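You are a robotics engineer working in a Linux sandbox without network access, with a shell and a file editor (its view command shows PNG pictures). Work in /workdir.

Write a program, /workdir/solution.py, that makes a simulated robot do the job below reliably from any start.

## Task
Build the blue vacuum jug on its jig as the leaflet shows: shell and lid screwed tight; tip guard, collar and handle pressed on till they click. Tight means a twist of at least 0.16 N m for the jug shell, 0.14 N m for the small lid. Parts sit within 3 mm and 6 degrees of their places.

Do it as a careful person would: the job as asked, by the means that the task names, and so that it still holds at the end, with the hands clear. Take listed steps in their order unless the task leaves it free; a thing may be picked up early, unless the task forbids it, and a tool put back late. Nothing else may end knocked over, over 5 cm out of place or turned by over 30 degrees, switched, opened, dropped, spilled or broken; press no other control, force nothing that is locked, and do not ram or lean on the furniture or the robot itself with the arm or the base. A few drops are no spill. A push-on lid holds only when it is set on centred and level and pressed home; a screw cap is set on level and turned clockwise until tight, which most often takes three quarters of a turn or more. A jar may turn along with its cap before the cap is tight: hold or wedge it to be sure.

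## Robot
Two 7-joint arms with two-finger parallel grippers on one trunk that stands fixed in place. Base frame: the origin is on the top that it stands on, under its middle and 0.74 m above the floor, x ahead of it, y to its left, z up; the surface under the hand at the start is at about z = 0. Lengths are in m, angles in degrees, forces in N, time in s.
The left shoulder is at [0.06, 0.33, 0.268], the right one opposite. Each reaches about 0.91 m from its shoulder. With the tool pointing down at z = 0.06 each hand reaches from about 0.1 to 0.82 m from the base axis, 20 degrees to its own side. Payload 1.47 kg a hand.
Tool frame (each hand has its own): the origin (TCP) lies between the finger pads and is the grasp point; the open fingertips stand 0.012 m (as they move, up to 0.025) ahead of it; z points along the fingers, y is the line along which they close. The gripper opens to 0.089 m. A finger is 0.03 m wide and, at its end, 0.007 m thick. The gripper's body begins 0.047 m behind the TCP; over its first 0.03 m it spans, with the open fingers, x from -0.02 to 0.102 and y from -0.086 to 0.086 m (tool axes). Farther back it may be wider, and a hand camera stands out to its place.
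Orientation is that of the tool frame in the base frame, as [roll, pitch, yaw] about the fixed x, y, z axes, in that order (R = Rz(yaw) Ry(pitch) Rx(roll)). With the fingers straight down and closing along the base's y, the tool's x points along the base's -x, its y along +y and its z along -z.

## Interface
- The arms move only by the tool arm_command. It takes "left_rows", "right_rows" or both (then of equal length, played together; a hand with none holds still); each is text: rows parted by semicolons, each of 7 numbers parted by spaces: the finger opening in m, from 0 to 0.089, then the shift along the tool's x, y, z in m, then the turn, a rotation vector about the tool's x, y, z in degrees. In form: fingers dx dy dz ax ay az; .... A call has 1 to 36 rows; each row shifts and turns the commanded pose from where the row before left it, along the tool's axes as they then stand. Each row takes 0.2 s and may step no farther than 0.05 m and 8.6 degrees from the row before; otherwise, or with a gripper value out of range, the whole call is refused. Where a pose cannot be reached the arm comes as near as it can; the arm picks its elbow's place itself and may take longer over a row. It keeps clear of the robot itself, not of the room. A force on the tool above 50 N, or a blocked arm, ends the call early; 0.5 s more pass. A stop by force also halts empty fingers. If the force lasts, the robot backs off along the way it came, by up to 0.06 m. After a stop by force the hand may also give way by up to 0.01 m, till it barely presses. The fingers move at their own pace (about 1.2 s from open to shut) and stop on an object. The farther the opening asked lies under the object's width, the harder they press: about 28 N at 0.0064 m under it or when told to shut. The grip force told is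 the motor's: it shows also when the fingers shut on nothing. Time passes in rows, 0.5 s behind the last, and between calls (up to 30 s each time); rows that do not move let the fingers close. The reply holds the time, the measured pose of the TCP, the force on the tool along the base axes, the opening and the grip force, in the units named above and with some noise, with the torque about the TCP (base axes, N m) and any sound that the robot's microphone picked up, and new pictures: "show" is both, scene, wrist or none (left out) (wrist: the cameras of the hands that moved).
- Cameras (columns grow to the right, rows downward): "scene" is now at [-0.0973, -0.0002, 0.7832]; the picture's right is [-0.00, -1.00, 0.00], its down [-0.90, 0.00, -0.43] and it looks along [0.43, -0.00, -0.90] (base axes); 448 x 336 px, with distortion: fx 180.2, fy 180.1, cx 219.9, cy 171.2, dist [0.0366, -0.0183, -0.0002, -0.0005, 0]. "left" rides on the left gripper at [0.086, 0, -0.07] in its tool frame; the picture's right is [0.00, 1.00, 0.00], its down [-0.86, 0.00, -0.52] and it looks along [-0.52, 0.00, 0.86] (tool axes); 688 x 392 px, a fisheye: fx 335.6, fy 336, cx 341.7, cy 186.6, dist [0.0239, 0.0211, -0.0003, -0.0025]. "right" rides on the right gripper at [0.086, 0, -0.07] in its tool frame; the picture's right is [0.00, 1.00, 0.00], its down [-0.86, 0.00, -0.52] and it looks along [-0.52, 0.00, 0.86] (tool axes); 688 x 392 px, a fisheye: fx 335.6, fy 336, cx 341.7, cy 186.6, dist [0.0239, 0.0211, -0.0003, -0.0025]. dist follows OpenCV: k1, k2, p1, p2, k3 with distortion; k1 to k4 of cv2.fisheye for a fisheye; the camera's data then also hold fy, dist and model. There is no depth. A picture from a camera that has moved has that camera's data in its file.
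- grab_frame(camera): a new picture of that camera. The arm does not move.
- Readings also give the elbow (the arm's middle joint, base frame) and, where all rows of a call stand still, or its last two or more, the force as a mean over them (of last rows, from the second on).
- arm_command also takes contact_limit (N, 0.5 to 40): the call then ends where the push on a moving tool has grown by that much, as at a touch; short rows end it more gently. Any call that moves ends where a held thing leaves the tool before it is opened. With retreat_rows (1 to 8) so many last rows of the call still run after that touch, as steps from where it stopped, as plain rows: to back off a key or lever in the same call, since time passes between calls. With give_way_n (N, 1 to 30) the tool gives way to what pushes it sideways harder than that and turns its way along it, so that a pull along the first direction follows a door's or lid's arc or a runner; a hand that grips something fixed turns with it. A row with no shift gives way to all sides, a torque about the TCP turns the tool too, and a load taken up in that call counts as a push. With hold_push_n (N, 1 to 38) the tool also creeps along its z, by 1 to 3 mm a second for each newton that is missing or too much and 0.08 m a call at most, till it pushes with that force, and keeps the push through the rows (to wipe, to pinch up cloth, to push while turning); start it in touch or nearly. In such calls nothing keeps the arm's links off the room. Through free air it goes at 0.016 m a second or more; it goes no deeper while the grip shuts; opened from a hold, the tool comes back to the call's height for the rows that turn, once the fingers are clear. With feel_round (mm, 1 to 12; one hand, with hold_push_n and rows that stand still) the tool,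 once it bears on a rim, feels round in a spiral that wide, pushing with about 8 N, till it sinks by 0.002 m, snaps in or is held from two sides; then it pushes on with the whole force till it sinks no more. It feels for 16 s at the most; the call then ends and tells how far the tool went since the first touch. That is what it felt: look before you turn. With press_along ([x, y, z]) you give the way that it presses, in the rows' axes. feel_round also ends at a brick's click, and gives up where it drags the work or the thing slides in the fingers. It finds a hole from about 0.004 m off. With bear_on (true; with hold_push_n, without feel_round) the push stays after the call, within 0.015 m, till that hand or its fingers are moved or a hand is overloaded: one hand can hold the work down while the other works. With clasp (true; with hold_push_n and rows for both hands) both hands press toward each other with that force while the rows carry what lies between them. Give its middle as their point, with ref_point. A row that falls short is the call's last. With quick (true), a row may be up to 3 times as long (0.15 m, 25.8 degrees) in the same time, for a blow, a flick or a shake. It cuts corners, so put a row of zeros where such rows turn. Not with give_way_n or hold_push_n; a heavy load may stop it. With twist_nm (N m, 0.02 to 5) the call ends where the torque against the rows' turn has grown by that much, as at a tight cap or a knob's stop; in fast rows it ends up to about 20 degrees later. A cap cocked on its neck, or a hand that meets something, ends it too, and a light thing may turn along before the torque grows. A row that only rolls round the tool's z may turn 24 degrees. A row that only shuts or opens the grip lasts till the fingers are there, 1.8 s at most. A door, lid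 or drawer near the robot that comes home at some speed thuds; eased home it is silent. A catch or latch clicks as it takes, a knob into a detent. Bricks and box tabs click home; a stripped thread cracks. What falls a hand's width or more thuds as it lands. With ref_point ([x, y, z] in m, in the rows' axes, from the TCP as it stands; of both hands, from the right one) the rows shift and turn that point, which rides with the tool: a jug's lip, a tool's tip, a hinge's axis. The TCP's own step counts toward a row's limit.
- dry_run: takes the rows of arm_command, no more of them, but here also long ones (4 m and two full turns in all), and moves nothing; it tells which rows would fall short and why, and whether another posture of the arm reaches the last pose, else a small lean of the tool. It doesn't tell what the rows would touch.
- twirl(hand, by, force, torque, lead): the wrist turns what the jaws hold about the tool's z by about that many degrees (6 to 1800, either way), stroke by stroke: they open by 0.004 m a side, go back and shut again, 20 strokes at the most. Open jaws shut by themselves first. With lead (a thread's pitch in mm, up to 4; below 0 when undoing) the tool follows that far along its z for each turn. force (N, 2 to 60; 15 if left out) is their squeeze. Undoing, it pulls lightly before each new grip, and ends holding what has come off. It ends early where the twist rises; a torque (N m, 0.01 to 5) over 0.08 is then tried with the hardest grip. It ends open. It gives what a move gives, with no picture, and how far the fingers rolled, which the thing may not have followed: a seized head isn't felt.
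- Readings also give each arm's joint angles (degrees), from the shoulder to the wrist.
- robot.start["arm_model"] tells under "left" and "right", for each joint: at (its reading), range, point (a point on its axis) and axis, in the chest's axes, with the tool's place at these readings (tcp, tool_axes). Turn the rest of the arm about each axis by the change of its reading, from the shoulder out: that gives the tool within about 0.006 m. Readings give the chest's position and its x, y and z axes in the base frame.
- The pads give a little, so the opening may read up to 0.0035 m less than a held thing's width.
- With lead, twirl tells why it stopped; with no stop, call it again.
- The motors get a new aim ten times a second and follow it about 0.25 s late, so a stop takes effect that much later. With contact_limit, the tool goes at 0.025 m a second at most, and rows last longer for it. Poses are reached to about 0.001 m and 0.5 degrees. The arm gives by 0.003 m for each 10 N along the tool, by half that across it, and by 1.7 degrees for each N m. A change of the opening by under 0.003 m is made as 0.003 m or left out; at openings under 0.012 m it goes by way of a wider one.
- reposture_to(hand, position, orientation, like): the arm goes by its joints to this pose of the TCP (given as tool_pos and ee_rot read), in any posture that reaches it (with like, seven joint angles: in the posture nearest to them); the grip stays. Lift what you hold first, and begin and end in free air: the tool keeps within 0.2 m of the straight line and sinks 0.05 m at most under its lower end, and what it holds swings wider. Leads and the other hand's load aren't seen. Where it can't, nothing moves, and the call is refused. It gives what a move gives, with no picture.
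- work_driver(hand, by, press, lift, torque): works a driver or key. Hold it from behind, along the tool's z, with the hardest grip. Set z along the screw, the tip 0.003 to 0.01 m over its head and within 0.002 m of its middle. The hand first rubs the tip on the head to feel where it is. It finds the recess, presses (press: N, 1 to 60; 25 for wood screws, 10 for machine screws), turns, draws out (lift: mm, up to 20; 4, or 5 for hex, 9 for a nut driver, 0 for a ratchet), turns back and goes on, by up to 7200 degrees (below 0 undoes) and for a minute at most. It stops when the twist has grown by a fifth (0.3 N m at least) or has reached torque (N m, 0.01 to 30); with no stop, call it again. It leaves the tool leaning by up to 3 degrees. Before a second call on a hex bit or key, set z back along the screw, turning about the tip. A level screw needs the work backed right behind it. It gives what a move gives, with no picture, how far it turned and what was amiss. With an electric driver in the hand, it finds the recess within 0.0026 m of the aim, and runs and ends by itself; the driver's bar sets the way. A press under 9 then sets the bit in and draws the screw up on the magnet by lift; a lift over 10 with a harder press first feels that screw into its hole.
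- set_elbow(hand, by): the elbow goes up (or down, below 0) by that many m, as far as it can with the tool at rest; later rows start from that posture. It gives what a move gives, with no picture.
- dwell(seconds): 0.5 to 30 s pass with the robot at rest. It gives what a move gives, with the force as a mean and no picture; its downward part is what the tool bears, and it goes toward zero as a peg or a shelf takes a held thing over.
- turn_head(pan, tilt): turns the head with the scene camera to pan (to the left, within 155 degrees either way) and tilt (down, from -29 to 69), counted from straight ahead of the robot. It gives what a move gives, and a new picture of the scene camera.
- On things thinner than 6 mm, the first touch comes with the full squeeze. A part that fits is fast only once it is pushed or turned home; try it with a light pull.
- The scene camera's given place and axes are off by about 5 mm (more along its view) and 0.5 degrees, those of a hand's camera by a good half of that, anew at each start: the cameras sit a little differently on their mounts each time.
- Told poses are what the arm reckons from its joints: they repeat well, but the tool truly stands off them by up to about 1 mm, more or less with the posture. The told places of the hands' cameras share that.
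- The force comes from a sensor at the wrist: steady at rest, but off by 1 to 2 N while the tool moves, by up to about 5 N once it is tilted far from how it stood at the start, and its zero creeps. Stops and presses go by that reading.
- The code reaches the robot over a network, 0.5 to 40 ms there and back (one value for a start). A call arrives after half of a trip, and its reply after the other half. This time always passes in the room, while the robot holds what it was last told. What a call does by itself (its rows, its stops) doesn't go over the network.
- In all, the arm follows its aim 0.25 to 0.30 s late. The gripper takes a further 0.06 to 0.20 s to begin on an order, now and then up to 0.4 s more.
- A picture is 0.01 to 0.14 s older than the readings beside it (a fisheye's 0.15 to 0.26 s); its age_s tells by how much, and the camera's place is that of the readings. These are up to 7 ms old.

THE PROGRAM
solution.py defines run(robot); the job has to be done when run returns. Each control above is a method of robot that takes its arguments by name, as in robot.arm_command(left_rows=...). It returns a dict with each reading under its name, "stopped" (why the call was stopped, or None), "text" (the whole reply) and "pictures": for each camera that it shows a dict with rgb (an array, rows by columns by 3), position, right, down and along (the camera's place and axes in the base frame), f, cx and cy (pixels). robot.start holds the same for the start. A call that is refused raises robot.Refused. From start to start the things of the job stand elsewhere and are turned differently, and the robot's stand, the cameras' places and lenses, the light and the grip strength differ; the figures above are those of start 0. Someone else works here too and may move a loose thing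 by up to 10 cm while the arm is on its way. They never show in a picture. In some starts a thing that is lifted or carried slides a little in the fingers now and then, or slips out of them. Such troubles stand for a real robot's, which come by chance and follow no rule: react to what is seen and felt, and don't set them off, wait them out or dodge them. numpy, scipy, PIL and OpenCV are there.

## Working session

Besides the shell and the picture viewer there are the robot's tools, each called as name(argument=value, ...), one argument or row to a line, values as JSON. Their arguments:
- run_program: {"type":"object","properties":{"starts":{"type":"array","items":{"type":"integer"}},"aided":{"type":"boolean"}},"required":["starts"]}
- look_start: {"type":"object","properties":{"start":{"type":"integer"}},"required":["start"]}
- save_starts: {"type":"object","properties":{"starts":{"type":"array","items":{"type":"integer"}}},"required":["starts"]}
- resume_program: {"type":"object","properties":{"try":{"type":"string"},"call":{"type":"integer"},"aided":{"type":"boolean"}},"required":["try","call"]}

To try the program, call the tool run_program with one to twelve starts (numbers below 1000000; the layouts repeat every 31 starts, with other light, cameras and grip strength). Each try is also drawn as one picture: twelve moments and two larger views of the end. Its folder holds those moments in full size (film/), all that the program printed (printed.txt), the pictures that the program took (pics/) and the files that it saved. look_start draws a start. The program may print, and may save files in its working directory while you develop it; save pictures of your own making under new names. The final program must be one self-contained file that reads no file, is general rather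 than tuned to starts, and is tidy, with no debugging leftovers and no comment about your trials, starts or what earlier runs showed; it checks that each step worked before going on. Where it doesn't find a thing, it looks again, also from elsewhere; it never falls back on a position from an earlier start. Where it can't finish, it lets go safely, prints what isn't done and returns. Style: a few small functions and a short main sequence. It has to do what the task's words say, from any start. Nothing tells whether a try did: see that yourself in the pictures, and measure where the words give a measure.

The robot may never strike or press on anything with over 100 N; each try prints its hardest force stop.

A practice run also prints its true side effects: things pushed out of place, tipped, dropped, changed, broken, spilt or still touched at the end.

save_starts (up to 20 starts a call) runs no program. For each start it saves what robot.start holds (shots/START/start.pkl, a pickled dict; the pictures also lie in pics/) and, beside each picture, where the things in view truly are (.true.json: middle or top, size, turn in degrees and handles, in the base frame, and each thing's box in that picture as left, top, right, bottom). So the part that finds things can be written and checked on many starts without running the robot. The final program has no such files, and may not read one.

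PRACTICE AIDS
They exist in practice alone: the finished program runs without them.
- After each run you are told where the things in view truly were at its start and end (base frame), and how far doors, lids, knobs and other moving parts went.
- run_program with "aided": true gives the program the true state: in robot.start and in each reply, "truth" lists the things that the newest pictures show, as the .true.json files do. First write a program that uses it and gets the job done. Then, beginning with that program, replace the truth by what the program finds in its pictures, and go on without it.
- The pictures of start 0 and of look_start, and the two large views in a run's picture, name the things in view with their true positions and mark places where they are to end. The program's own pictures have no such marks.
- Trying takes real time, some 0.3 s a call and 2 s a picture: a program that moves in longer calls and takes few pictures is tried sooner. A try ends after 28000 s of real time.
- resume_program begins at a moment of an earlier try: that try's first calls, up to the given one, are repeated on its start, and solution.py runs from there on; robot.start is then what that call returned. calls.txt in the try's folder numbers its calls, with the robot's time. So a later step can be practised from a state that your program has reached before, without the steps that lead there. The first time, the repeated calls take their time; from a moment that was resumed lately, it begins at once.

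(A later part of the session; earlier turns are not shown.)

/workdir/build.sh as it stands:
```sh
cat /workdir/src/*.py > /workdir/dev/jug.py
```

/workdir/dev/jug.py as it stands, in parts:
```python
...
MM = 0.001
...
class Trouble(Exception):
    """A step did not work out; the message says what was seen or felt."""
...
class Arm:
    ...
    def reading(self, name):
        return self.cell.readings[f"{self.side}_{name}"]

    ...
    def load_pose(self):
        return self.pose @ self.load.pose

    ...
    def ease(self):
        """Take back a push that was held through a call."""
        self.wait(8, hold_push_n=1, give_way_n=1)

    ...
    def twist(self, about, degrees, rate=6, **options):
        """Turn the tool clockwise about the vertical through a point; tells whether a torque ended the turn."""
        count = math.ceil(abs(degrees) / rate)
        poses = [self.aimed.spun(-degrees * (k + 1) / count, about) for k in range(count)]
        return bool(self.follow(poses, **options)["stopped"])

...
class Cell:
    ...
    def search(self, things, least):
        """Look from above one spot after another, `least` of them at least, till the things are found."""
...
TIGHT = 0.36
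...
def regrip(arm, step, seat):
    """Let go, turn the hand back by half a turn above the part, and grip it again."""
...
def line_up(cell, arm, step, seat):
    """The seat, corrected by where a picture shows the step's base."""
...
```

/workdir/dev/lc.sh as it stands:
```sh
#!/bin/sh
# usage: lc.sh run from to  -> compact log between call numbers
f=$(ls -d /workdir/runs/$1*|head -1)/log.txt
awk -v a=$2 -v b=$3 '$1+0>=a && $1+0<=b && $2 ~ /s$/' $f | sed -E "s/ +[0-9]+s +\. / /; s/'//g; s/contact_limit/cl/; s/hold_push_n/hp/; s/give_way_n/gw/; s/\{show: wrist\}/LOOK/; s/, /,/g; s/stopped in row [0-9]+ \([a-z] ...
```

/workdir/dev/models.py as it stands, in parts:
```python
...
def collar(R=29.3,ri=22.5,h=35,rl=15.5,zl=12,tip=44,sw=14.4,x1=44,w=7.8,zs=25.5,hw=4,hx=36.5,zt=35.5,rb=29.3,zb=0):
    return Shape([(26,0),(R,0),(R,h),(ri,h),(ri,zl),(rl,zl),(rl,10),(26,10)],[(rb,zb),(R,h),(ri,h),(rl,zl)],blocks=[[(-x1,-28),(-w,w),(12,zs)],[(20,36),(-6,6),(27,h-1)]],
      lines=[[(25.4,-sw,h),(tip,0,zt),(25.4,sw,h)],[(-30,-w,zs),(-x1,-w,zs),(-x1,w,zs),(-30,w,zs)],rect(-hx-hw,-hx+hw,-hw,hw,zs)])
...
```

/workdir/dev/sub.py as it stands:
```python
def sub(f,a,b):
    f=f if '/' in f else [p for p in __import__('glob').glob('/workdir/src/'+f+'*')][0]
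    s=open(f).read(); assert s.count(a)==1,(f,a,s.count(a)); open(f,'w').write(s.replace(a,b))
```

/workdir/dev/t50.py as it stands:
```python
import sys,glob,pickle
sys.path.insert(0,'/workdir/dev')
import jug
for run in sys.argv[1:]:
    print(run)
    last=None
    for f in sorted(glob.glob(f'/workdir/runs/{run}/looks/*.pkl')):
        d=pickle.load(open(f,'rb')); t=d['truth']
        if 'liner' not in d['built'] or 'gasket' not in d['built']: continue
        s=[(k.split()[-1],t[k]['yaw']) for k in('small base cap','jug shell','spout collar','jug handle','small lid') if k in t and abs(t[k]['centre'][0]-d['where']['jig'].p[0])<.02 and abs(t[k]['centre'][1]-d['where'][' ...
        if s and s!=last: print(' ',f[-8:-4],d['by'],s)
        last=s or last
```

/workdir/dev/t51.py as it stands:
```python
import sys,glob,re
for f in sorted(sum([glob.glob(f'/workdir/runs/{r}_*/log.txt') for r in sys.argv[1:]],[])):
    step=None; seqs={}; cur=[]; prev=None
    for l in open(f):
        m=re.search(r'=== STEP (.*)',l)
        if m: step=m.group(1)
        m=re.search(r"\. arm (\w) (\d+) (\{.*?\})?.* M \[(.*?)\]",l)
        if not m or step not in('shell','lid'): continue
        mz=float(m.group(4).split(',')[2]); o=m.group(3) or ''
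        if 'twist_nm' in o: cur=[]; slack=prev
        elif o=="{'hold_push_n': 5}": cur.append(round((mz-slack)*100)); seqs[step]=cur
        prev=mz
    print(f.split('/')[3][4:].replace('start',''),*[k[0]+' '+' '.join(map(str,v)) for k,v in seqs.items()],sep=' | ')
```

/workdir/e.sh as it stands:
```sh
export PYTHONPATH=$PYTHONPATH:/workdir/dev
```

```bash
cd /workdir; . ./e.sh; python dev/t51.py 085;  python dev/t50.py 085_start359; grep -v '^ *[0-9]* *[0-9]*s    \. ' runs/085_start359/log.txt | cut -c1-220 | sed -n '/STEP collar/,/STEP strainer/p'
```

```text
356 | s 10 7 16 13 16 17 18 21 22 22 24 24 26 27 28 30 29 30 30 30 29 33 59 | l 9 13 12 14 15 17 17 18 19 21 21 22 24 17 24 25 26 26 25 25 26 26 40
357 | s 7 13 13 17 18 19 21 23 23 24 24 27 28 29 28 30 29 30 30 28 32 45 | l 10 13 15 14 16 16 17 17 18 20 21 23 23 24 24 25 26 26 25 25 25 26 29 45
358 | s 8 15 17 13 17 19 21 23 23 24 25 27 28 28 29 32 31 32 32 31 31 31 39 | l 10 14 16 14 16 15 19 19 20 22 22 23 22 23 24 24 24 24 46
359 | s 5 13 15 12 19 19 22 23 24 25 27 27 28 29 31 31 31 31 31 30 38 | l 5 14 11 15 16 18 20 21 22 22 23 25 25 25 25 25 25 25 28 46
360 | s 3 12 14 18 14 13 19 19 20 21 23 24 25 26 27 28 29 30 30 30 31 30 29 41 | l 10 13 18 15 17 17 18 20 21 22 23 24 25 26 25 24 25 25 25 57
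361 | s 10 16 17 17 16 15 18 18 21 22 22 23 25 26 27 26 27 29 29 29 28 31 30 29 39 | l 10 15 15 15 13 18 19 20 18 21 21 23 24 24 26 27 27 28 28 27 26 28 44
362 | s 0 12 13 13 18 20 21 23 23 24 25 27 28 29 29 30 29 30 30 30 30 34 30 33 31 29 28 23 18 20 18 20 21 33 41 | l 8 7 10 14 12 15 16 17 17 19 20 22 19 23 23 24 26 24 25 25 25 25 44
363 | s 4 9 18 12 11 16 19 20 22 22 23 24 26 26 25 27 25 28 29 31 30 30 30 30 31 43 | l 10 13 17 12 16 14 17 18 18 20 21 21 23 24 24 24 24 23 23 26 42
364 | s 9 13 12 12 12 17 18 20 20 22 23 24 25 26 27 29 28 29 29 29 29 29 26 32 28 33 24 27 23 19 19 20 16 37 | l 11 12 13 13 15 15 16 16 18 19 18 20 21 23 23 24 24 25 24 23 24 25 36
365 | s 7 11 12 11 16 18 20 21 22 23 23 26 27 28 29 30 30 29 29 29 29 64 | l 10 11 12 13 14 15 14 16 16 18 19 19 21 21 22 23 23 25 25 25 24 25 25 24 45
366 | s 10 16 12 16 18 14 17 21 22 24 25 25 26 28 29 30 31 31 31 31 32 31 32 41 | l 5 13 15 16 14 16 17 15 18 19 17 20 21 23 23 24 24 24 24 24 24 36
367 | s 9 12 17 13 16 13 19 21 22 22 23 26 27 27 27 30 31 31 31 31 31 31 32 33 28 31 40 | l 6 12 15 13 16 17 17 19 21 21 21 22 22 24 24 24 24 24 29 41
085_start359
  0426 close_look [('cap', 30.0)]
  0440 line_up [('cap', 30.0), ('shell', 55.0)]
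  0494 inspect [('cap', 26.0), ('shell', -129.0)]
  0542 line_up [('cap', 26.0), ('shell', -129.0), ('collar', -90.0)]
  0557 inspect [('cap', 26.0), ('shell', -129.0), ('collar', -95.0)]
  0579 line_up [('cap', 26.0), ('shell', -129.0), ('collar', -95.0), ('handle', -91.0)]
  0599 inspect [('cap', 26.0), ('shell', -130.0), ('collar', -96.0), ('handle', -96.0)]
  0690 line_up [('cap', 26.0), ('shell', -130.0), ('collar', -96.0), ('handle', -96.0), ('lid', -90.0)]
  0725 inspect [('cap', 26.0), ('shell', -129.0), ('collar', -96.0), ('handle', -96.0), ('lid', -91.0)]
524 1465s === STEP collar
524 1466s take collar right lean 0 rest 0 0 cost 0.0 [ 46.  -4.   0. 145.   0.  39.   2.]
529 1474s close_look collar [0.16, 0.67] [327.3 -53.    0. ] t0.0 y-116.3 | err [-0.7 -1.   0. ] truth t0 y-115.0
533 1480s close_look collar [0.5, 0.52] [327.1 -52.9   0. ] t0.0 y-116.3 | err [-0.9 -0.9  0. ] truth t0 y-115.0
542 1501s refit collar [0.72, 0.78, 0.79] moved [ 0.  0. -0.] [-0. -0. -0.] | err [ 0.4 -0.8  0.3] truth t0 y-90.0
542 1501s line_up [1.0] [279.1 109.8 149. ] t0.0 y-90.4 shift [-0.3 -0.1  0. ]
544 1508s lower 0.1
557 1540s inspect collar True [0.64] [ 0.6 -0.4 -0.5] t0.9 y-6.0 | err [-1.2 -1.5 -0.5] truth t0 y-95.0
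559 1543s === STEP handle
559 1543s take handle left lean 0 rest 0 0 cost 0.0 [ 53.  25.   0.  90.   0.  65. -37.]
563 1549s close_look handle [0.19, 0.91] [ 414.7 -152.     0. ] t0.0 y90.1 | err [-0.3 -1.   0.5] truth t0 y90.0
567 1554s close_look handle [0.85, 0.91] [ 414.6 -151.6    0. ] t0.0 y90.1 | err [-0.4 -0.6  0.5] truth t0 y90.0
579 1579s refit handle [0.69, 0.69, 0.65] moved [-0.  0. -0.] [-0.  0. -0.] | err [ 0.6 -0.2 -0.2] truth t0 y-91.0
579 1579s line_up [0.97] [285.9 166.2  68. ] t0.0 y-96.3 shift [ 6.1 -0.9  0. ]
582 1589s lower 9.3
585 1616s lower 0.7
599 1646s inspect handle True [0.72] [-0.4  0.1 -0.4] t0.8 y0.4 | err [0.1 0.6 0.1] truth t0 y-96.0
601 1650s === STEP strainer
```

```bash
cd /workdir; . ./e.sh; sh dev/lc.sh 085_start359 542 557 220; echo; n=$(grep -n 'STEP shell' runs/085_start362/log.txt | cut -d' ' -f1); grep "hold_push_n': 5}" runs/085_start362/log.txt | head -36 | tail -18 | cut -c1-200
```

```text
542 arm r 1 LOOK 917.6 [0.2794,0.1102,0.2194] [-180.0,-0.1,69.6] q-5.2 F [0.2,-0.3,-0.4] M [0.05,0.03,0.0] w 0.058 16.4 
542 1501s refit collar [0.72,0.78,0.79] moved [ 0. 0. -0.] [-0. -0. -0.] | err [ 0.4 -0.8 0.3] truth t0 y-90.0
542 1501s line_up [1.0] [279.1 109.8 149. ] t0.0 y-90.4 shift [-0.3 -0.1 0. ]
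543 arm r 1 918.9 [0.2791,0.1103,0.2115] [-180.0,-0.1,69.6] q-5.1 F [0.2,0.1,-0.5] M [-0.02,0.02,0.0] w 0.058 16.4 
544 arm r 9 {cl: 4} 921.5 [0.2795,0.1102,0.1892] [-180.0,-0.1,69.6] q-4.8 F [0.2,-0.3,0.4] M [0.05,0.01,-0.01] w 0.0576 15.8 ["TOUCH
544 1508s lower 0.1
545 arm r 1 922.3 [0.2792,0.1097,0.1892] [179.9,-0.2,69.6] q-4.8 F [1.0,0.2,3.0] M [0.03,0.03,0.0] w 0.0576 15.6 
546 arm r 1 923.1 [0.2794,0.1098,0.1891] [-180.0,-0.2,69.6] q-4.9 F [-0.3,-0.6,6.3] M [-0.01,0.09,0.0] w 0.0576 16.1 
547 arm r 1 923.8 [0.2795,0.1101,0.1891] [179.9,-0.4,69.6] q-4.8 F [0.1,-1.5,9.2] M [-0.01,0.07,-0.01] w 0.0576 15.9 
548 arm r 1 924.6 [0.2796,0.1102,0.189] [179.9,-0.6,69.6] q-4.9 F [-0.1,-1.0,11.7] M [0.03,0.04,0.0] w 0.0576 16.1 
549 arm r 1 925.4 [0.2794,0.1101,0.1887] [179.8,-0.9,69.6] q-4.9 F [0.6,-0.1,13.7] M [0.03,0.04,0.01] w 0.0576 16.0 
550 arm r 1 926.1 [0.2793,0.1098,0.188] [179.8,-1.0,69.6] q-5.0 F [0.6,0.6,14.2] M [0.06,0.05,0.03] w 0.0576 15.8 
551 arm r 1 926.9 [0.2791,0.1097,0.1873] [179.9,-1.0,69.6] q-5.0 F [0.3,-0.3,16.8] M [0.05,0.09,0.01] w 0.0576 15.1 
552 arm r 1 927.6 [0.2794,0.1098,0.1863] [179.8,-1.1,69.6] q-4.9 F [-0.3,-1.0,18.5] M [0.0,0.05,0.02] w 0.0576 14.8 [heard: snap]
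553 arm r 5 929.2 [0.2796,0.11,0.1864] [-180.0,-0.3,69.6] q-4.9 F [0.4,-0.1,0.4] M [0.15,-0.03,0.02] w 0.0576 15.1 
554 arm r 2 930.6 [0.2796,0.1105,0.1865] [179.8,0.2,69.6] q-4.6 F [0.1,-0.2,-0.3] M [0.03,0.01,0.0] w 0.0664 0.0 
555 arm r 3 931.8 [0.2797,0.1103,0.1984] [179.8,0.1,69.6] q-4.7 F [0.2,-0.5,-0.2] M [0.07,0.03,-0.01] w 0.0664 0.1 
556 arm r 3 932.9 [0.2796,0.1106,0.2435] [180.0,-0.2,69.6] q-5.5 F [0.3,-0.1,-0.4] M [0.0,0.03,0.0] w 0.0664 0.0 
557 arm r 1 LOOK 933.7 [0.2796,0.1105,0.2432] [180.0,-0.1,69.6] q-5.4 F [0.3,-0.1,-0.3] M [0.01,0.03,0.0] w 0.0664 0.1 
557 1540s inspect collar True [0.64] [ 0.6 -0.4 -0.5] t0.9 y-6.0 | err [-1.2 -1.5 -0.5] truth t0 y-95.0

360 1118s    . arm l 1 {'hold_push_n': 5} 607.5 [0.2804, 0.11, 0.171] [179.7, -0.5, -33.5] q7 4.6 F [-0.8, 1.1, 3.4] M [-0.02, 0.02, 0.3] w 0.0508 17.1 
361 1120s    . arm l 1 {'hold_push_n': 5} 608.3 [0.2804, 0.11, 0.171] [179.7, -0.5, -34.5] q7 3.7 F [-1.3, 1.5, 5.6] M [0.02, 0.07, 0.3] w 0.0508 17.6 
362 1123s    . arm l 1 {'hold_push_n': 5} 609.1 [0.2805, 0.11, 0.171] [179.7, -0.5, -35.4] q7 2.7 F [-1.3, 1.8, 5.9] M [-0.03, 0.08, 0.3] w 0.0508 16.4 
363 1125s    . arm l 1 {'hold_push_n': 5} 609.8 [0.2805, 0.1098, 0.171] [179.8, -0.8, -36.3] q7 2.1 F [-0.6, 0.7, 3.0] M [-0.1, 0.11, 0.34] w 0.0508 16.8 
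364 1128s    . arm l 1 {'hold_push_n': 5} 610.6 [0.2807, 0.1095, 0.1708] [179.9, -0.6, -37.5] q7 1.1 F [0.5, 1.7, 4.6] M [-0.11, 0.04, 0.3] w 0.0508 16.9 
365 1130s    . arm l 1 {'hold_push_n': 5} 611.4 [0.2806, 0.1096, 0.1707] [180.0, -0.6, -38.4] q7 0.4 F [0.3, 2.2, 4.9] M [0.0, -0.03, 0.33] w 0.0508 17.0 
366 1133s    . arm l 1 {'hold_push_n': 5} 612.2 [0.2802, 0.1094, 0.1706] [-179.9, -0.7, -39.3] q7 -0.4 F [0.4, 2.3, 4.8] M [-0.01, 0.02, 0.31] w 0.0508 16.9 
367 1136s    . arm l 1 {'hold_push_n': 5} 612.9 [0.2806, 0.1092, 0.1706] [-180.0, -0.8, -40.4] q7 -1.5 F [0.2, 1.9, 5.2] M [-0.02, 0.04, 0.29] w 0.0508 16.9 
368 1138s    . arm l 1 {'hold_push_n': 5} 613.7 [0.2802, 0.1095, 0.1705] [-179.9, -1.0, -41.5] q7 -2.4 F [0.0, 0.4, 4.1] M [-0.01, -0.06, 0.28] w 0.0508 16.7 
369 1140s    . arm l 1 {'hold_push_n': 5} 614.5 [0.2803, 0.1093, 0.1702] [-180.0, -0.7, -42.8] q7 -3.7 F [0.1, 2.7, 4.9] M [0.03, 0.01, 0.23] w 0.0508 17.1 
370 1143s    . arm l 1 {'hold_push_n': 5} 615.3 [0.2806, 0.1091, 0.1702] [180.0, -0.8, -43.5] q7 -4.4 F [-1.2, 1.8, 5.2] M [-0.04, 0.07, 0.18] w 0.0508 16.2 
371 1145s    . arm l 1 {'hold_push_n': 5} 616.0 [0.2802, 0.1095, 0.1701] [-179.9, -1.1, -44.8] q7 -5.5 F [0.7, 0.6, 4.3] M [0.03, 0.02, 0.2] w 0.0504 16.0 
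372 1148s    . arm l 1 {'hold_push_n': 5} 616.8 [0.2803, 0.1092, 0.1699] [180.0, -0.9, -45.7] q7 -6.4 F [1.3, 0.7, 3.6] M [-0.04, -0.04, 0.18] w 0.0504 15.2 
373 1151s    . arm l 1 {'hold_push_n': 5} 617.6 [0.2804, 0.109, 0.1698] [180.0, -1.0, -46.8] q7 -7.4 F [0.9, 2.2, 4.8] M [-0.01, 0.04, 0.2] w 0.0504 15.0 
374 1153s    . arm l 1 {'hold_push_n': 5} 618.4 [0.2804, 0.109, 0.1697] [180.0, -0.8, -47.4] q7 -8.0 F [0.8, 2.3, 5.0] M [-0.09, 0.09, 0.21] w 0.05 15.1 
375 1156s    . arm l 1 {'hold_push_n': 5} 619.1 [0.2803, 0.1093, 0.1697] [180.0, -0.8, -48.3] q7 -8.7 F [-2.2, 2.6, 6.3] M [-0.02, -0.01, 0.33] w 0.05 14.5 
376 1159s    . arm l 1 {'hold_push_n': 5} 619.9 [0.2803, 0.1091, 0.1696] [-180.0, -0.9, -49.0] q7 -9.4 F [0.4, 1.6, 4.9] M [0.04, 0.04, 0.41] w 0.05 14.9 
558 1662s    . arm l 1 {'hold_push_n': 5} 894.8 [0.2806, 0.1102, 0.21] [-179.6, -0.3, -33.2] q7 6.5 F [-0.4, 0.7, 3.8] M [-0.02, 0.06, 0.08] w 0.0587 17.0 
```

```bash
cd /workdir; . ./e.sh; cat > dev/t54.py <<'E'
import sys,glob,re
rows=[]
for f in sorted(sum([glob.glob(f'/workdir/runs/{r}_*/log.txt') for r in sys.argv[1:]],[])):
    T=open(f).read()
    m=re.search(r'refit collar[^\n]*truth t\d+ y(\S+)\n[^\n]*line_up(.*?)inspect collar[^\n]*truth t\d+ y(\S+)\n',T,re.S)
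    if not m: continue
    body=m.group(2)
    calls=re.findall(r"\. arm (\w) (\d+) (\{.*?\})? *\S+ \[(.*?)\] \[(.*?)\] q7 \S+ F \[(.*?)\] M \[(.*?)\] w (\S+) (\S+) *(.*)",body)
    i=next(k for k,c in enumerate(calls) if 'contact' in c[2]); j=next((k for k,c in enumerate(calls) if 'snap' in c[9]),None)
    if j is None: continue
    z=lambda c: float(c[3].split(',')[2]); F=lambda c:[float(x) for x in c[5].split(',')]
    yaw=float(calls[i][4].split(',')[2])
    rows.append((float(calls[0][8]),f.split('/')[3],calls[0][0],float(m.group(1)),float(m.group(3)),round((z(calls[i])-z(calls[j]))*1000,1),max(F(c)[2] for c in calls[i:j+1]),j-i,calls[j][8],round((yaw+90+180)%360-180)))
for r in sorted(rows): print(*r)
E
python dev/t54.py 069 073 077 082 084 085
```

```text
15.7 073_start317 r -89.0 -89.0 1.1 12.0 5 16.7 40
16.0 069_start303 l -89.0 -89.0 4.3 28.8 11 16.8 39
16.0 073_start314 l -90.0 -90.0 11.2 16.3 11 16.5 -20
16.1 084_start344 r -89.0 -89.0 1.2 10.5 4 16.2 40
16.2 077_start322 r -91.0 -91.0 3.3 27.9 12 17.3 -140
16.2 084_start355 r -94.0 -91.0 3.1 18.6 8 15.5 163
16.3 073_start300 r -89.0 -90.0 3.0 27.8 11 16.6 160
16.3 073_start316 l -89.0 -89.0 1.5 14.2 5 16.5 40
16.3 084_start354 l -90.0 -91.0 -18.5 20.6 21 0.0 -40
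16.4 073_start311 l -89.0 -88.0 -17.1 20.5 20 0.0 40
16.4 084_start349 r -89.0 -89.0 -18.4 18.3 20 0.0 40
16.4 084_start352 l -89.0 -88.0 3.5 20.9 8 16.7 20
16.4 085_start359 r -90.0 -95.0 2.9 18.5 8 14.8 160
16.5 069_start301 l -92.0 -92.0 -17.4 22.1 22 5.7 -40
16.5 077_start323 l -91.0 -91.0 -18.6 21.3 20 2.4 -40
16.6 069_start300 r -89.0 -89.0 3.1 27.0 11 16.8 160
16.7 069_start306 r -90.0 -90.0 1.3 12.9 4 17.7 0
16.7 073_start225 r -89.0 -88.0 4.0 17.3 7 17.6 40
16.7 073_start318 r -89.0 -89.0 1.7 12.6 5 17.2 40
16.7 085_start357 l -91.0 -91.0 3.0 23.4 8 16.7 -160
16.7 085_start364 r -91.0 -91.0 3.3 25.2 11 16.9 -140
16.8 069_start302 r -91.0 -90.0 2.2 13.5 6 17.0 -139
16.8 084_start346 l -91.0 -91.0 -16.8 17.1 17 3.4 -140
16.9 069_start310 r -90.0 -82.0 4.0 18.2 7 17.6 7
16.9 077_start324 r -89.0 -90.0 -17.5 23.5 24 4.7 160
17.0 069_start304 r -89.0 -89.0 -17.8 26.3 21 6.1 40
17.3 082_start335 r -89.0 -89.0 1.5 11.0 4 17.2 40
17.8 085_start358 l -91.0 -91.0 3.6 15.7 6 15.7 -20
17.8 085_start366 r -90.0 -89.0 3.1 18.0 7 18.5 20
17.9 082_start338 l -90.0 -90.0 2.8 18.7 7 17.5 20
18.0 073_start310 r -89.0 -89.0 3.5 22.3 8 16.0 0
18.0 085_start362 r -89.0 -89.0 2.9 17.8 8 17.9 160
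18.7 069_start305 r -90.0 -90.0 1.3 12.9 5 19.1 160
18.7 077_start331 r -90.0 -90.0 1.6 14.2 6 18.3 160
21.0 077_start326 l -90.0 -90.0 1.3 15.5 5 21.2 180
21.0 085_start363 l -91.0 -91.0 1.3 11.6 4 22.5 -40
21.2 084_start350 r -91.0 -91.0 3.5 25.1 9 21.9 -160
21.3 082_start334 l -89.0 -89.0 1.3 11.7 4 21.8 40
21.4 082_start340 l -90.0 -90.0 1.3 10.9 4 22.2 160
21.6 077_start325 l -90.0 -90.0 1.1 24.7 8 21.6 -180
21.6 077_start327 l -91.0 -91.0 1.5 13.1 4 21.5 -20
21.6 085_start367 r -89.0 -90.0 3.7 24.8 10 21.9 160
21.8 069_start307 l -90.0 -90.0 1.1 10.5 4 21.8 20
21.8 082_start332 l -90.0 -90.0 1.7 16.3 6 21.8 -40
22.0 082_start339 l -89.0 -89.0 1.2 11.6 4 21.8 40
23.7 084_start348 r -89.0 -89.0 1.3 10.1 4 24.6 40
24.3 069_start309 l -90.0 -90.0 10.2 18.9 8 24.6 160
24.6 085_start365 l -89.0 -89.0 1.3 15.7 5 24.7 40
24.9 077_start321 l -85.0 -90.0 1.1 12.4 4 25.6 14
25.9 082_start333 r -86.0 -89.0 2.3 28.2 11 25.9 -164
26.1 085_start361 l -97.0 -91.0 1.4 11.9 4 26.2 -174
26.4 069_start308 r -93.0 -89.0 1.7 24.6 9 27.5 143
26.5 073_start319 r -95.0 -90.0 1.6 17.1 6 26.7 -175
26.8 073_start315 l -91.0 -91.0 1.5 16.8 6 27.2 -140
26.8 085_start360 r -89.0 -89.0 2.9 25.6 9 27.4 140
26.9 084_start345 l -91.0 -91.0 1.6 13.4 5 27.0 -20
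26.9 084_start351 r -91.0 -90.0 2.8 25.0 10 27.6 -160
27.0 082_start336 r -90.0 -90.0 1.4 10.8 4 27.5 160
27.0 085_start356 l -90.0 -90.0 2.1 24.6 8 27.1 -180
27.1 084_start347 l -89.0 -90.0 1.6 23.4 8 27.3 39
27.2 077_start330 l -91.0 -90.0 2.4 24.2 9 27.6 180
27.3 073_start313 r -89.0 -89.0 1.5 16.6 6 27.4 40
27.3 077_start320 r -91.0 -90.0 1.1 11.4 4 27.6 -161
27.3 082_start342 l -89.0 -88.0 1.4 21.0 7 27.7 40
27.4 077_start328 r -90.0 -90.0 2.4 24.2 10 27.3 160
27.5 082_start343 r -90.0 -90.0 2.9 30.0 11 27.4 160
27.6 073_start312 r -89.0 -90.0 3.7 22.2 9 27.0 160
27.8 084_start353 r -91.0 -91.0 1.3 15.0 6 27.5 -140
```

```bash
cd /workdir; . ./e.sh; cat > /tmp/ed.py <<'E'
from sub import sub
sub('6','TIGHT = 0.36','SNUG, HARD = 0.2, 0.36')
sub('6','''def screw(arm, step, seat):
    """Turn it clockwise by half turns till it is tight."""
    arm.cell.engaged = step.part
    for _ in range(7):
        slack = arm.reading("moment")[2]
        stiff = arm.twist(seat.p, np.clip(110 - arm.wound, 12, 180), hold_push_n=5, twist_nm=0.1)
        while stiff and abs(arm.reading("moment")[2] - slack) < TIGHT and arm.wound < 150:
            arm.twist(seat.p, 1, hold_push_n=5)
        if abs(arm.reading("moment")[2] - slack) >= TIGHT:
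            if arm.load_pose.p[2] > step.home + 2 * MM:
                raise Trouble("it is stiff before it is down")
            arm.ease()
            return
        arm.ease()
        regrip(arm, step, seat)
''','''def tighten(arm, seat, slack):
    """Turn on by single degrees; tells whether the thread came to a hard stop, or stayed snug while the pads slipped."""
    twists = [0]
    while twists[-1] < HARD and np.sum(np.array(twists) > SNUG) < 22:
        if arm.wound > 150:
            return False
        arm.twist(seat.p, 1, hold_push_n=5)
        twists.append(abs(arm.reading("moment")[2] - slack))
    return True


def screw(arm, step, seat):
    """Turn it clockwise by half turns till it is tight."""
    arm.cell.engaged = step.part
    for _ in range(7):
        slack = arm.reading("moment")[2]
        stiff = arm.twist(seat.p, np.clip(110 - arm.wound, 12, 180), hold_push_n=5, twist_nm=0.1)
        tight = stiff and tighten(arm, seat, slack)
        if tight and arm.load_pose.p[2] > step.home + 2 * MM:
            raise Trouble("it is stiff before it is down")
        arm.ease()
        if tight:
            return
        regrip(arm, step, seat)
''')
sub('6','''0.165, 0.150, 0.149, (set_on, press), headings=[-90],
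         pushed_by=(0.046, 0)),''','''0.165, 0.150, 0.149, (set_on, press_top), headings=[-90],
         pushed_by=(0.046, 0)),''')
E
cd dev; python /tmp/ed.py; cd ..; sh build.sh; awk 'length>120' dev/jug.py; grep -n "TIGHT" src/*; grep -h "twist_nm': 0.1}" runs/08[45]*/log.txt | grep grew | wc -l;  cat > dev/t55.py <<'E'
import sys,glob,re
for f in sorted(sum([glob.glob(f'/workdir/runs/{r}_*/log.txt') for r in sys.argv[1:]],[])):
    step=None; out=[]; n=0
    for l in open(f):
        m=re.search(r'=== STEP (.*)',l)
        if m: step=m.group(1)
        if step not in('shell','lid'): continue
        if "'twist_nm': 0.1}" in l:
            if n: out[-1]+=f'+{n}'
            n=0; out.append(step[0]+('*' if 'grew' in l else '')+re.search(r'q7 (\S+)',l).group(1).split('.')[0])
        if "{'hold_push_n': 5}" in l: n+=1
    print(f.split('/')[3],*out,n)
E
python dev/t55.py 084 085
```

```text
    """Turn on by single degrees; tells whether the thread came to a hard stop, or stayed snug while the pads slipped."""
48
084_start344 s110 s110 s109 s*-45+11 l110 l110 l*-58 11
084_start345 s108 s107 s107 s*-53+10 l108 l106 l*-32 13
084_start346 s-90 s-85 s-83 s*33+11 l-105 l-83 l*-67 11
084_start347 s-100 s-97 s-95 s*35+12 l-40 l*-29 11
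084_start348 s-98 s-95 s-95 s*39+11 l-84 l*-69 10
084_start349 s-108 s-107 s-106 s*37+12 l103 l*85 11
084_start350 s-108 s-107 s-106 s*34+12 l-108 l-105 l*-39 11
084_start351 s-104 s-101 s-101 s*39+11 l-69 l*-56 11
084_start352 s108 s108 s108 s*-41+11 l108 l105 l*-11 11
084_start353 s106 s106 s*105+13 l108 l106 l*-40 11
084_start354 s108 s107 s107 s*-40+13 l108 l106 l*-12 10
084_start355 s-98 s-95 s-95 s*39+11 l109 l110 l*-20 12
085_start356 s109 s108 s108 s*-41+23 l107 l*96 23
085_start357 s-108 s-106 s-106 s*35+22 l101 l*80 24
085_start358 s106 s106 s105 s*-60+23 l-105 l-87 l*-58 19
085_start359 s109 s108 s108 s*-38+21 l-71 l*-60 20
085_start360 s-109 s-108 s-108 s*35+24 l-110 l-110 l*30 20
085_start361 s110 s109 s108 s*-33+25 l109 l*94 23
085_start362 s-99 s-95 s-94 s*21+35 l-100 l-94 l*7 23
085_start363 s98 s95 s94 s*-49+26 l99 l94 l*-20 21
085_start364 s-98 s-96 s-95 s*42+34 l-99 l-94 l*12 23
085_start365 s-108 s-107 s-106 s*45+22 l107 l106 l*-34 25
085_start366 s-110 s-109 s-109 s*32+24 l100 l95 l*-22 22
085_start367 s108 s107 s106 s*-51+27 l-70 l*-57 20
```

```bash
cd /workdir; . ./e.sh; cd dev; python - <<'E'
from sub import sub
sub('6','''tells whether the thread came to a hard stop, or stayed snug while the pads slipped."""''','''tells whether the thread came to a hard stop, or stayed snug as the pads slid."""''')
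E
cd ..; sh build.sh; awk 'length>120' dev/jug.py
```

```text
(no output)
```

run_program(
  starts=[368,369,370,371,372,373,374,375,376,377,378,379],
  aided=true,
)

```text
start 368: the program ran to its end; ended at 931 s after 617 calls; force stops 1, the hardest at 50 N; side effects: none; picture: runs/086_start368/film.png
truly, at the start (base frame, m): small base cap middle [0.198, 0.053, 0.01], turned 107.0 degrees; rubber cushion middle [0.5, 0.165, 0.006], turned -131.0 degrees; glass liner middle [0.367, 0.392, 0.068], turned -155.0 degrees; neck gasket middle [0.332, 0.15, 0.006], turned -158.0 degrees; trim ring middle [0.223, -0.291, 0.002], turned -35.0 degrees; short strainer middle [0.156, -0.121, 0.021], turned -73.0 degrees; tip guard middle [0.159, 0.205, 0.006], turned -105.0 degrees; jug shell middle [0.423, -0.003, 0.043], turned 9.0 degrees; spout collar middle [0.399, -0.155, 0.018], turned 82.0 degrees; jug handle middle [0.415, -0.351, 0.064], turned 90.0 degrees; small lid middle [0.26, -0.411, 0.016], turned 1.0 degrees; leaflet middle [0.584, -0.09, 0.133], turned -90.0 degrees
truly, at the end (base frame, m): small base cap middle [0.28, -0.09, 0.022], turned 85.0 degrees; trim ring middle [0.28, -0.09, 0.146], turned -67.0 degrees; short strainer middle [0.281, -0.089, 0.15], turned -44.0 degrees; jug shell middle [0.28, -0.09, 0.092], turned 107.0 degrees; spout collar middle [0.28, -0.089, 0.167], turned -91.0 degrees; jug handle middle [0.281, -0.032, 0.132], turned -91.0 degrees; small lid middle [0.28, -0.083, 0.188], turned -90.0 degrees
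moving the cushion to a free place
moving the shell to a free place
the jug is built

start 369: the program ran to its end; ended at 927 s after 634 calls; force stops 0; side effects: none; picture: runs/086_start369/film.png
truly, at the start (base frame, m): small base cap middle [0.117, -0.037, 0.01], turned -170.0 degrees; rubber cushion middle [0.405, 0.07, 0.006], turned 83.0 degrees; glass liner middle [0.316, 0.103, 0.068], turned 160.0 degrees; neck gasket middle [0.301, 0.191, 0.006], turned -106.0 degrees; trim ring middle [0.388, -0.225, 0.002], turned 157.0 degrees; short strainer middle [0.222, -0.23, 0.021], turned -155.0 degrees; tip guard middle [0.212, 0.012, 0.006], turned -108.0 degrees; jug shell middle [0.094, 0.173, 0.043], turned 169.0 degrees; spout collar middle [0.416, -0.097, 0.018], turned -64.0 degrees; jug handle middle [0.415, -0.351, 0.064], turned 90.0 degrees; small lid middle [0.307, -0.459, 0.016], turned 5.0 degrees; leaflet middle [0.584, -0.09, 0.133], turned -90.0 degrees
truly, at the end (base frame, m): small base cap middle [0.28, -0.09, 0.022], turned -155.0 degrees; trim ring middle [0.28, -0.09, 0.146], turned -173.0 degrees; short strainer middle [0.28, -0.09, 0.15], turned -105.0 degrees; jug shell middle [0.28, -0.09, 0.092], turned 147.0 degrees; spout collar middle [0.28, -0.089, 0.167], turned -89.0 degrees; jug handle middle [0.279, -0.032, 0.132], turned -89.0 degrees; small lid middle [0.28, -0.083, 0.188], turned -91.0 degrees
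moving the shell to a free place
cushion: the fingers stand at 33.3 mm, not at 34.8
the jug is built

start 370: the program ran to its end; ended at 910 s after 613 calls; force stops 0; side effects: none; picture: runs/086_start370/film.png
truly, at the start (base frame, m): small base cap middle [0.141, 0.021, 0.01], turned -76.0 degrees; rubber cushion middle [0.195, 0.373, 0.006], turned -171.0 degrees; glass liner middle [0.47, 0.324, 0.068], turned 14.0 degrees; neck gasket middle [0.172, 0.153, 0.006], turned 4.0 degrees; trim ring middle [0.353, -0.399, 0.002], turned 177.0 degrees; short strainer middle [0.399, -0.028, 0.021], turned 172.0 degrees; tip guard middle [0.234, 0.241, 0.006], turned -113.0 degrees; jug shell middle [0.403, 0.154, 0.043], turned -14.0 degrees; spout collar middle [0.362, -0.127, 0.018], turned -113.0 degrees; jug handle middle [0.415, -0.251, 0.064], turned 90.0 degrees; small lid middle [0.178, -0.132, 0.016], turned -116.0 degrees; leaflet middle [0.584, 0.01, 0.133], turned -90.0 degrees
truly, at the end (base frame, m): small base cap middle [0.28, 0.01, 0.022], turned -95.0 degrees; trim ring middle [0.28, 0.01, 0.146], turned -123.0 degrees; jug shell middle [0.28, 0.01, 0.092], turned 99.0 degrees; spout collar middle [0.28, 0.011, 0.167], turned -89.0 degrees; jug handle middle [0.279, 0.068, 0.132], turned -89.0 degrees; small lid middle [0.28, 0.017, 0.188], turned -90.0 degrees
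moving the cushion to a free place
moving the shell to a free place
collar: the right hand did not get there (stopped in row 3 (right hand): the held thing left the tool; the commanded pose is now the measured one)
the jug is built

start 371: the program ran to its end; ended at 1765 s after 1097 calls; force stops 0; side effects: asm strainer on the floor; picture: runs/086_start371/film.png
truly, at the start (base frame, m): small base cap middle [0.087, 0.091, 0.01], turned -180.0 degrees; rubber cushion middle [0.201, 0.27, 0.006], turned 27.0 degrees; glass liner middle [0.375, -0.01, 0.044], turned 102.0 degrees; neck gasket middle [0.266, 0.384, 0.006], turned 33.0 degrees; trim ring middle [0.184, 0.109, 0.002], turned 162.0 degrees; short strainer middle [0.502, -0.27, 0.021], turned 69.0 degrees; tip guard middle [0.424, 0.392, 0.006], turned -144.0 degrees; jug shell middle [0.315, 0.146, 0.043], turned -169.0 degrees; spout collar middle [0.274, -0.209, 0.018], turned 84.0 degrees; jug handle middle [0.365, -0.301, 0.064], turned 90.0 degrees; small lid middle [0.265, -0.323, 0.016], turned 153.0 degrees; leaflet middle [0.52, -0.007, 0.133], turned -92.0 degrees
truly, at the end (base frame, m): small base cap middle [0.23, -0.04, 0.022], turned 145.0 degrees; glass liner middle [0.23, -0.039, 0.094], turned -113.0 degrees; neck gasket middle [0.231, -0.04, 0.159], turned -70.0 degrees; trim ring middle [0.23, -0.04, 0.146], turned 162.0 degrees; jug shell middle [0.23, -0.04, 0.092], turned -105.0 degrees; spout collar middle [0.23, -0.039, 0.167], turned -90.0 degrees; jug handle middle [0.23, 0.018, 0.132], turned -90.0 degrees; small lid middle [0.486, 0.486, 0.016], turned -119.0 degrees
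moving the liner to a free place
moving the shell to a free place
moving the lid to a free place
strainer: it does not sit in the fingers as it did
strainer: the right hand did not get there (stopped (right hand): the held thing left the tool; the commanded pose is now the measured one)
moving the strainer to a free place
strainer: the left hand did not get there (stopped (left hand): the held thing left the tool; the commanded pose is now the measured one)
moving the strainer to a free place
strainer: the left hand did not get there (stopped (left hand): the held thing left the tool; the commanded pose is now the measured one)
strainer: the strainer is not found
EXC SystemError('dev abort')

start 372: the program ran to its end; ended at 933 s after 623 calls; force stops 0; side effects: none; picture: runs/086_start372/film.png
truly, at the start (base frame, m): small base cap middle [0.16, 0.216, 0.01], turned -117.0 degrees; rubber cushion middle [0.395, -0.102, 0.006], turned -141.0 degrees; glass liner middle [0.225, 0.063, 0.068], turned -109.0 degrees; neck gasket middle [0.329, 0.274, 0.006], turned 102.0 degrees; trim ring middle [0.103, -0.168, 0.002], turned -49.0 degrees; short strainer middle [0.126, -0.071, 0.021], turned 15.0 degrees; tip guard middle [0.19, -0.008, 0.006], turned -40.0 degrees; jug shell middle [0.393, 0.097, 0.043], turned 67.0 degrees; spout collar middle [0.326, -0.294, 0.018], turned 28.0 degrees; jug handle middle [0.415, -0.351, 0.064], turned 90.0 degrees; small lid middle [0.364, -0.434, 0.016], turned 177.0 degrees; leaflet middle [0.584, -0.09, 0.133], turned -90.0 degrees
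truly, at the end (base frame, m): small base cap middle [0.28, -0.09, 0.022], turned 25.0 degrees; trim ring middle [0.28, -0.09, 0.146], turned -170.0 degrees; jug shell middle [0.28, -0.09, 0.092], turned 23.0 degrees; spout collar middle [0.28, -0.089, 0.167], turned -90.0 degrees; jug handle middle [0.28, -0.032, 0.132], turned -90.0 degrees; small lid middle [0.28, -0.083, 0.188], turned -90.0 degrees
moving the shell to a free place
trim ring: there is no way to it
trim ring: there is no way to it
moving the trim ring to a free place
the jug is built

start 373: the program ran to its end; ended at 976 s after 657 calls; force stops 0; side effects: none; picture: runs/086_start373/film.png
truly, at the start (base frame, m): small base cap middle [0.163, -0.002, 0.01], turned 58.0 degrees; rubber cushion middle [0.286, 0.254, 0.006], turned 0.0 degrees; glass liner middle [0.398, 0.279, 0.068], turned 47.0 degrees; neck gasket middle [0.221, 0.381, 0.006], turned -89.0 degrees; trim ring middle [0.083, 0.211, 0.002], turned -74.0 degrees; short strainer middle [0.365, -0.067, 0.021], turned 26.0 degrees; tip guard middle [0.258, 0.305, 0.006], turned -119.0 degrees; jug shell middle [0.431, 0.091, 0.042], turned 51.0 degrees; spout collar middle [0.155, -0.128, 0.018], turned 179.0 degrees; jug handle middle [0.415, -0.151, 0.064], turned 90.0 degrees; small lid middle [0.398, -0.268, 0.016], turned -138.0 degrees; leaflet middle [0.584, 0.11, 0.133], turned -90.0 degrees
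truly, at the end (base frame, m): small base cap middle [0.28, 0.11, 0.022], turned 85.0 degrees; trim ring middle [0.28, 0.11, 0.146], turned -46.0 degrees; short strainer middle [0.281, 0.109, 0.15], turned 53.0 degrees; jug shell middle [0.28, 0.11, 0.092], turned -100.0 degrees; spout collar middle [0.28, 0.111, 0.167], turned -89.0 degrees; jug handle middle [0.279, 0.168, 0.132], turned -89.0 degrees; small lid middle [0.28, 0.117, 0.188], turned -91.0 degrees; leaflet middle [0.584, 0.11, 0.133], turned -90.0 degrees
moving the tip guard to a free place
moving the shell to a free place
moving the shell to a free place
moving the trim ring to a free place
the jug is built

start 374: the program ran to its end; ended at 1282 s after 825 calls; force stops 0; side effects: none; picture: runs/086_start374/film.png
truly, at the start (base frame, m): small base cap middle [0.156, 0.213, 0.01], turned 122.0 degrees; rubber cushion middle [0.232, 0.354, 0.006], turned 27.0 degrees; glass liner middle [0.356, 0.448, 0.068], turned -151.0 degrees; neck gasket middle [0.358, 0.022, 0.006], turned 89.0 degrees; trim ring middle [0.199, -0.096, 0.002], turned -42.0 degrees; short strainer middle [0.105, -0.142, 0.021], turned 133.0 degrees; tip guard middle [0.412, 0.342, 0.006], turned 133.0 degrees; jug shell middle [0.302, 0.2, 0.043], turned -162.0 degrees; spout collar middle [0.322, -0.13, 0.018], turned -133.0 degrees; jug handle middle [0.365, -0.251, 0.064], turned 90.0 degrees; small lid middle [0.213, -0.346, 0.016], turned -66.0 degrees; leaflet middle [0.534, 0.01, 0.133], turned -90.0 degrees
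truly, at the end (base frame, m): small base cap middle [0.23, 0.01, 0.022], turned 85.0 degrees; trim ring middle [0.23, 0.01, 0.146], turned -13.0 degrees; short strainer middle [0.229, 0.009, 0.15], turned -138.0 degrees; jug shell middle [0.23, 0.01, 0.092], turned -73.0 degrees; spout collar middle [0.23, 0.011, 0.167], turned -90.0 degrees; jug handle middle [0.23, 0.068, 0.132], turned -90.0 degrees; small lid middle [0.23, 0.017, 0.188], turned -90.0 degrees
moving the cushion to a free place
moving the shell to a free place
moving the lid to a free place
moving the base cap to a free place
base cap: the right hand did not get there (stopped (right hand): the held thing left the tool; the commanded pose is now the measured one)
liner: it is not where it was
strainer: it does not sit in the fingers as it did
the jug is built

start 375: the program ran to its end; ended at 1514 s after 991 calls; force stops 0; side effects: asm lid on the floor; picture: runs/086_start375/film.png
truly, at the start (base frame, m): small base cap middle [0.08, 0.223, 0.01], turned -84.0 degrees; rubber cushion middle [0.197, 0.48, 0.006], turned -112.0 degrees; glass liner middle [0.167, 0.405, 0.068], turned 179.0 degrees; neck gasket middle [0.282, 0.255, 0.006], turned 69.0 degrees; trim ring middle [0.137, 0.004, 0.002], turned 45.0 degrees; short strainer middle [0.288, -0.186, 0.021], turned -115.0 degrees; tip guard middle [0.383, 0.201, 0.006], turned 60.0 degrees; jug shell middle [0.342, 0.116, 0.045], turned 12.0 degrees; spout collar middle [0.266, -0.031, 0.018], turned 14.0 degrees; jug handle middle [0.365, -0.151, 0.064], turned 90.0 degrees; small lid middle [0.379, -0.291, 0.016], turned 162.0 degrees; leaflet middle [0.534, 0.132, 0.133], turned -90.0 degrees
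truly, at the end (base frame, m): small base cap middle [0.23, 0.11, 0.022], turned -95.0 degrees; trim ring middle [0.23, 0.11, 0.146], turned 107.0 degrees; short strainer middle [0.23, 0.109, 0.15], turned -92.0 degrees; jug shell middle [0.23, 0.11, 0.092], turned 161.0 degrees; spout collar middle [0.23, 0.111, 0.167], turned -88.0 degrees; jug handle middle [0.228, 0.168, 0.132], turned -88.0 degrees; leaflet middle [0.534, 0.132, 0.133], turned -90.0 degrees
moving the cushion to a free place
moving the shell to a free place
shell: the right hand did not get there (stopped in row 4 (right hand): the held thing left the tool; the commanded pose is now the measured one)
moving the shell to a free place
moving the base cap to a free place
liner: the left hand did not get there (stopped in row 5 (left hand): the held thing left the tool; the commanded pose is now the measured one)
lid: the right hand did not get there (stopped (right hand): the held thing left the tool; the commanded pose is now the measured one)
lid: the lid is not found
EXC SystemError('dev abort')

start 376: the program ran to its end; ended at 864 s after 586 calls; force stops 0; side effects: none; picture: runs/086_start376/film.png
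truly, at the start (base frame, m): small base cap middle [0.131, 0.078, 0.01], turned 16.0 degrees; rubber cushion middle [0.587, 0.367, 0.006], turned -42.0 degrees; glass liner middle [0.281, 0.297, 0.068], turned -161.0 degrees; neck gasket middle [0.33, 0.384, 0.006], turned -86.0 degrees; trim ring middle [0.346, -0.421, 0.002], turned -159.0 degrees; short strainer middle [0.351, -0.102, 0.021], turned 91.0 degrees; tip guard middle [0.162, 0.239, 0.006], turned 0.0 degrees; jug shell middle [0.363, 0.152, 0.068], turned -79.0 degrees; spout collar middle [0.384, 0.001, 0.018], turned 55.0 degrees; jug handle middle [0.415, -0.251, 0.064], turned 90.0 degrees; small lid middle [0.26, -0.114, 0.016], turned -123.0 degrees; leaflet middle [0.551, 0.098, 0.133], turned -91.0 degrees
truly, at the end (base frame, m): small base cap middle [0.28, 0.01, 0.022], turned 25.0 degrees; trim ring middle [0.28, 0.01, 0.146], turned -71.0 degrees; jug shell middle [0.28, 0.01, 0.092], turned 126.0 degrees; spout collar middle [0.28, 0.011, 0.167], turned -91.0 degrees; jug handle middle [0.281, 0.068, 0.132], turned -91.0 degrees; small lid middle [0.28, 0.017, 0.188], turned -92.0 degrees; leaflet middle [0.551, 0.098, 0.133], turned -91.0 degrees
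moving the tip guard to a free place
moving the cushion to a free place
the jug is built

start 377: the program ran to its end; ended at 976 s after 655 calls; force stops 0; side effects: none; picture: runs/086_start377/film.png
truly, at the start (base frame, m): small base cap middle [0.271, 0.355, 0.01], turned 90.0 degrees; rubber cushion middle [0.179, 0.428, 0.006], turned 152.0 degrees; glass liner middle [0.333, 0.591, 0.068], turned -101.0 degrees; neck gasket middle [0.106, 0.45, 0.006], turned -148.0 degrees; trim ring middle [0.318, -0.178, 0.002], turned 105.0 degrees; short strainer middle [0.15, -0.013, 0.021], turned 127.0 degrees; tip guard middle [0.265, 0.471, 0.006], turned 167.0 degrees; jug shell middle [0.405, 0.274, 0.043], turned 68.0 degrees; spout collar middle [0.411, 0.069, 0.018], turned 97.0 degrees; jug handle middle [0.415, -0.051, 0.064], turned 90.0 degrees; small lid middle [0.324, -0.057, 0.016], turned -3.0 degrees; leaflet middle [0.584, 0.21, 0.133], turned -90.0 degrees
truly, at the end (base frame, m): small base cap middle [0.28, 0.21, 0.022], turned 26.0 degrees; trim ring middle [0.28, 0.21, 0.146], turned 136.0 degrees; jug shell middle [0.28, 0.21, 0.092], turned 123.0 degrees; spout collar middle [0.28, 0.211, 0.167], turned -90.0 degrees; jug handle middle [0.28, 0.268, 0.132], turned -90.0 degrees; small lid middle [0.28, 0.217, 0.188], turned -89.0 degrees; leaflet middle [0.584, 0.21, 0.133], turned -90.0 degrees
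moving the cushion to a free place
moving the gasket to a free place
moving the shell to a free place
moving the base cap to a free place
the jug is built

start 378: the program ran to its end; ended at 875 s after 586 calls; force stops 0; side effects: none; picture: runs/086_start378/film.png
truly, at the start (base frame, m): small base cap middle [0.357, 0.224, 0.01], turned 176.0 degrees; rubber cushion middle [0.122, 0.202, 0.006], turned -57.0 degrees; glass liner middle [0.216, 0.276, 0.068], turned -113.0 degrees; neck gasket middle [0.178, 0.408, 0.006], turned -147.0 degrees; trim ring middle [0.095, -0.074, 0.002], turned -51.0 degrees; short strainer middle [0.101, 0.064, 0.021], turned 77.0 degrees; tip guard middle [0.395, 0.09, 0.006], turned -21.0 degrees; jug shell middle [0.468, 0.409, 0.043], turned 111.0 degrees; spout collar middle [0.254, -0.131, 0.018], turned -135.0 degrees; jug handle middle [0.365, -0.201, 0.064], turned 90.0 degrees; small lid middle [0.138, -0.183, 0.016], turned -53.0 degrees; leaflet middle [0.534, 0.06, 0.133], turned -90.0 degrees
truly, at the end (base frame, m): small base cap middle [0.23, 0.06, 0.022], turned 145.0 degrees; trim ring middle [0.23, 0.06, 0.146], turned 8.0 degrees; jug shell middle [0.23, 0.06, 0.092], turned 115.0 degrees; spout collar middle [0.23, 0.061, 0.167], turned -90.0 degrees; jug handle middle [0.23, 0.118, 0.132], turned -90.0 degrees; small lid middle [0.23, 0.067, 0.188], turned -90.0 degrees
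moving the cushion to a free place
moving the shell to a free place
the jug is built

start 379: the program ran to its end; ended at 1327 s after 849 calls; force stops 0; side effects: none; picture: runs/086_start379/film.png
truly, at the start (base frame, m): small base cap middle [0.404, 0.291, 0.01], turned -161.0 degrees; rubber cushion middle [0.159, 0.312, 0.006], turned -138.0 degrees; glass liner middle [0.473, 0.459, 0.068], turned -152.0 degrees; neck gasket middle [0.181, 0.435, 0.006], turned 108.0 degrees; trim ring middle [0.503, -0.206, 0.002], turned 125.0 degrees; short strainer middle [0.169, -0.111, 0.021], turned 168.0 degrees; tip guard middle [0.297, 0.434, 0.006], turned 91.0 degrees; jug shell middle [0.411, 0.127, 0.043], turned 37.0 degrees; spout collar middle [0.342, -0.039, 0.018], turned 5.0 degrees; jug handle middle [0.415, -0.151, 0.064], turned 90.0 degrees; small lid middle [0.257, -0.297, 0.016], turned -172.0 degrees; leaflet middle [0.584, 0.11, 0.133], turned -90.0 degrees
truly, at the end (base frame, m): small base cap middle [0.28, 0.11, 0.022], turned -155.0 degrees; trim ring middle [0.28, 0.11, 0.146], turned -175.0 degrees; short strainer middle [0.281, 0.11, 0.15], turned -161.0 degrees; jug shell middle [0.28, 0.11, 0.092], turned 152.0 degrees; spout collar middle [0.28, 0.111, 0.167], turned -89.0 degrees; jug handle middle [0.279, 0.168, 0.132], turned -89.0 degrees; small lid middle [0.28, 0.117, 0.188], turned -90.0 degrees; leaflet middle [0.584, 0.11, 0.133], turned -90.0 degrees
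moving the cushion to a free place
moving the shell to a free place
moving the lid to a free place
lid: it is not where it was
moving the lid to a free place
gasket: the left hand did not get there (stopped in row 3 (left hand): the held thing left the tool; the commanded pose is now the measured one)
handle: the left hand did not get there (stopped (left hand): the held thing left the tool; the commanded pose is now the measured one)
moving the handle to a free place
the jug is built
```

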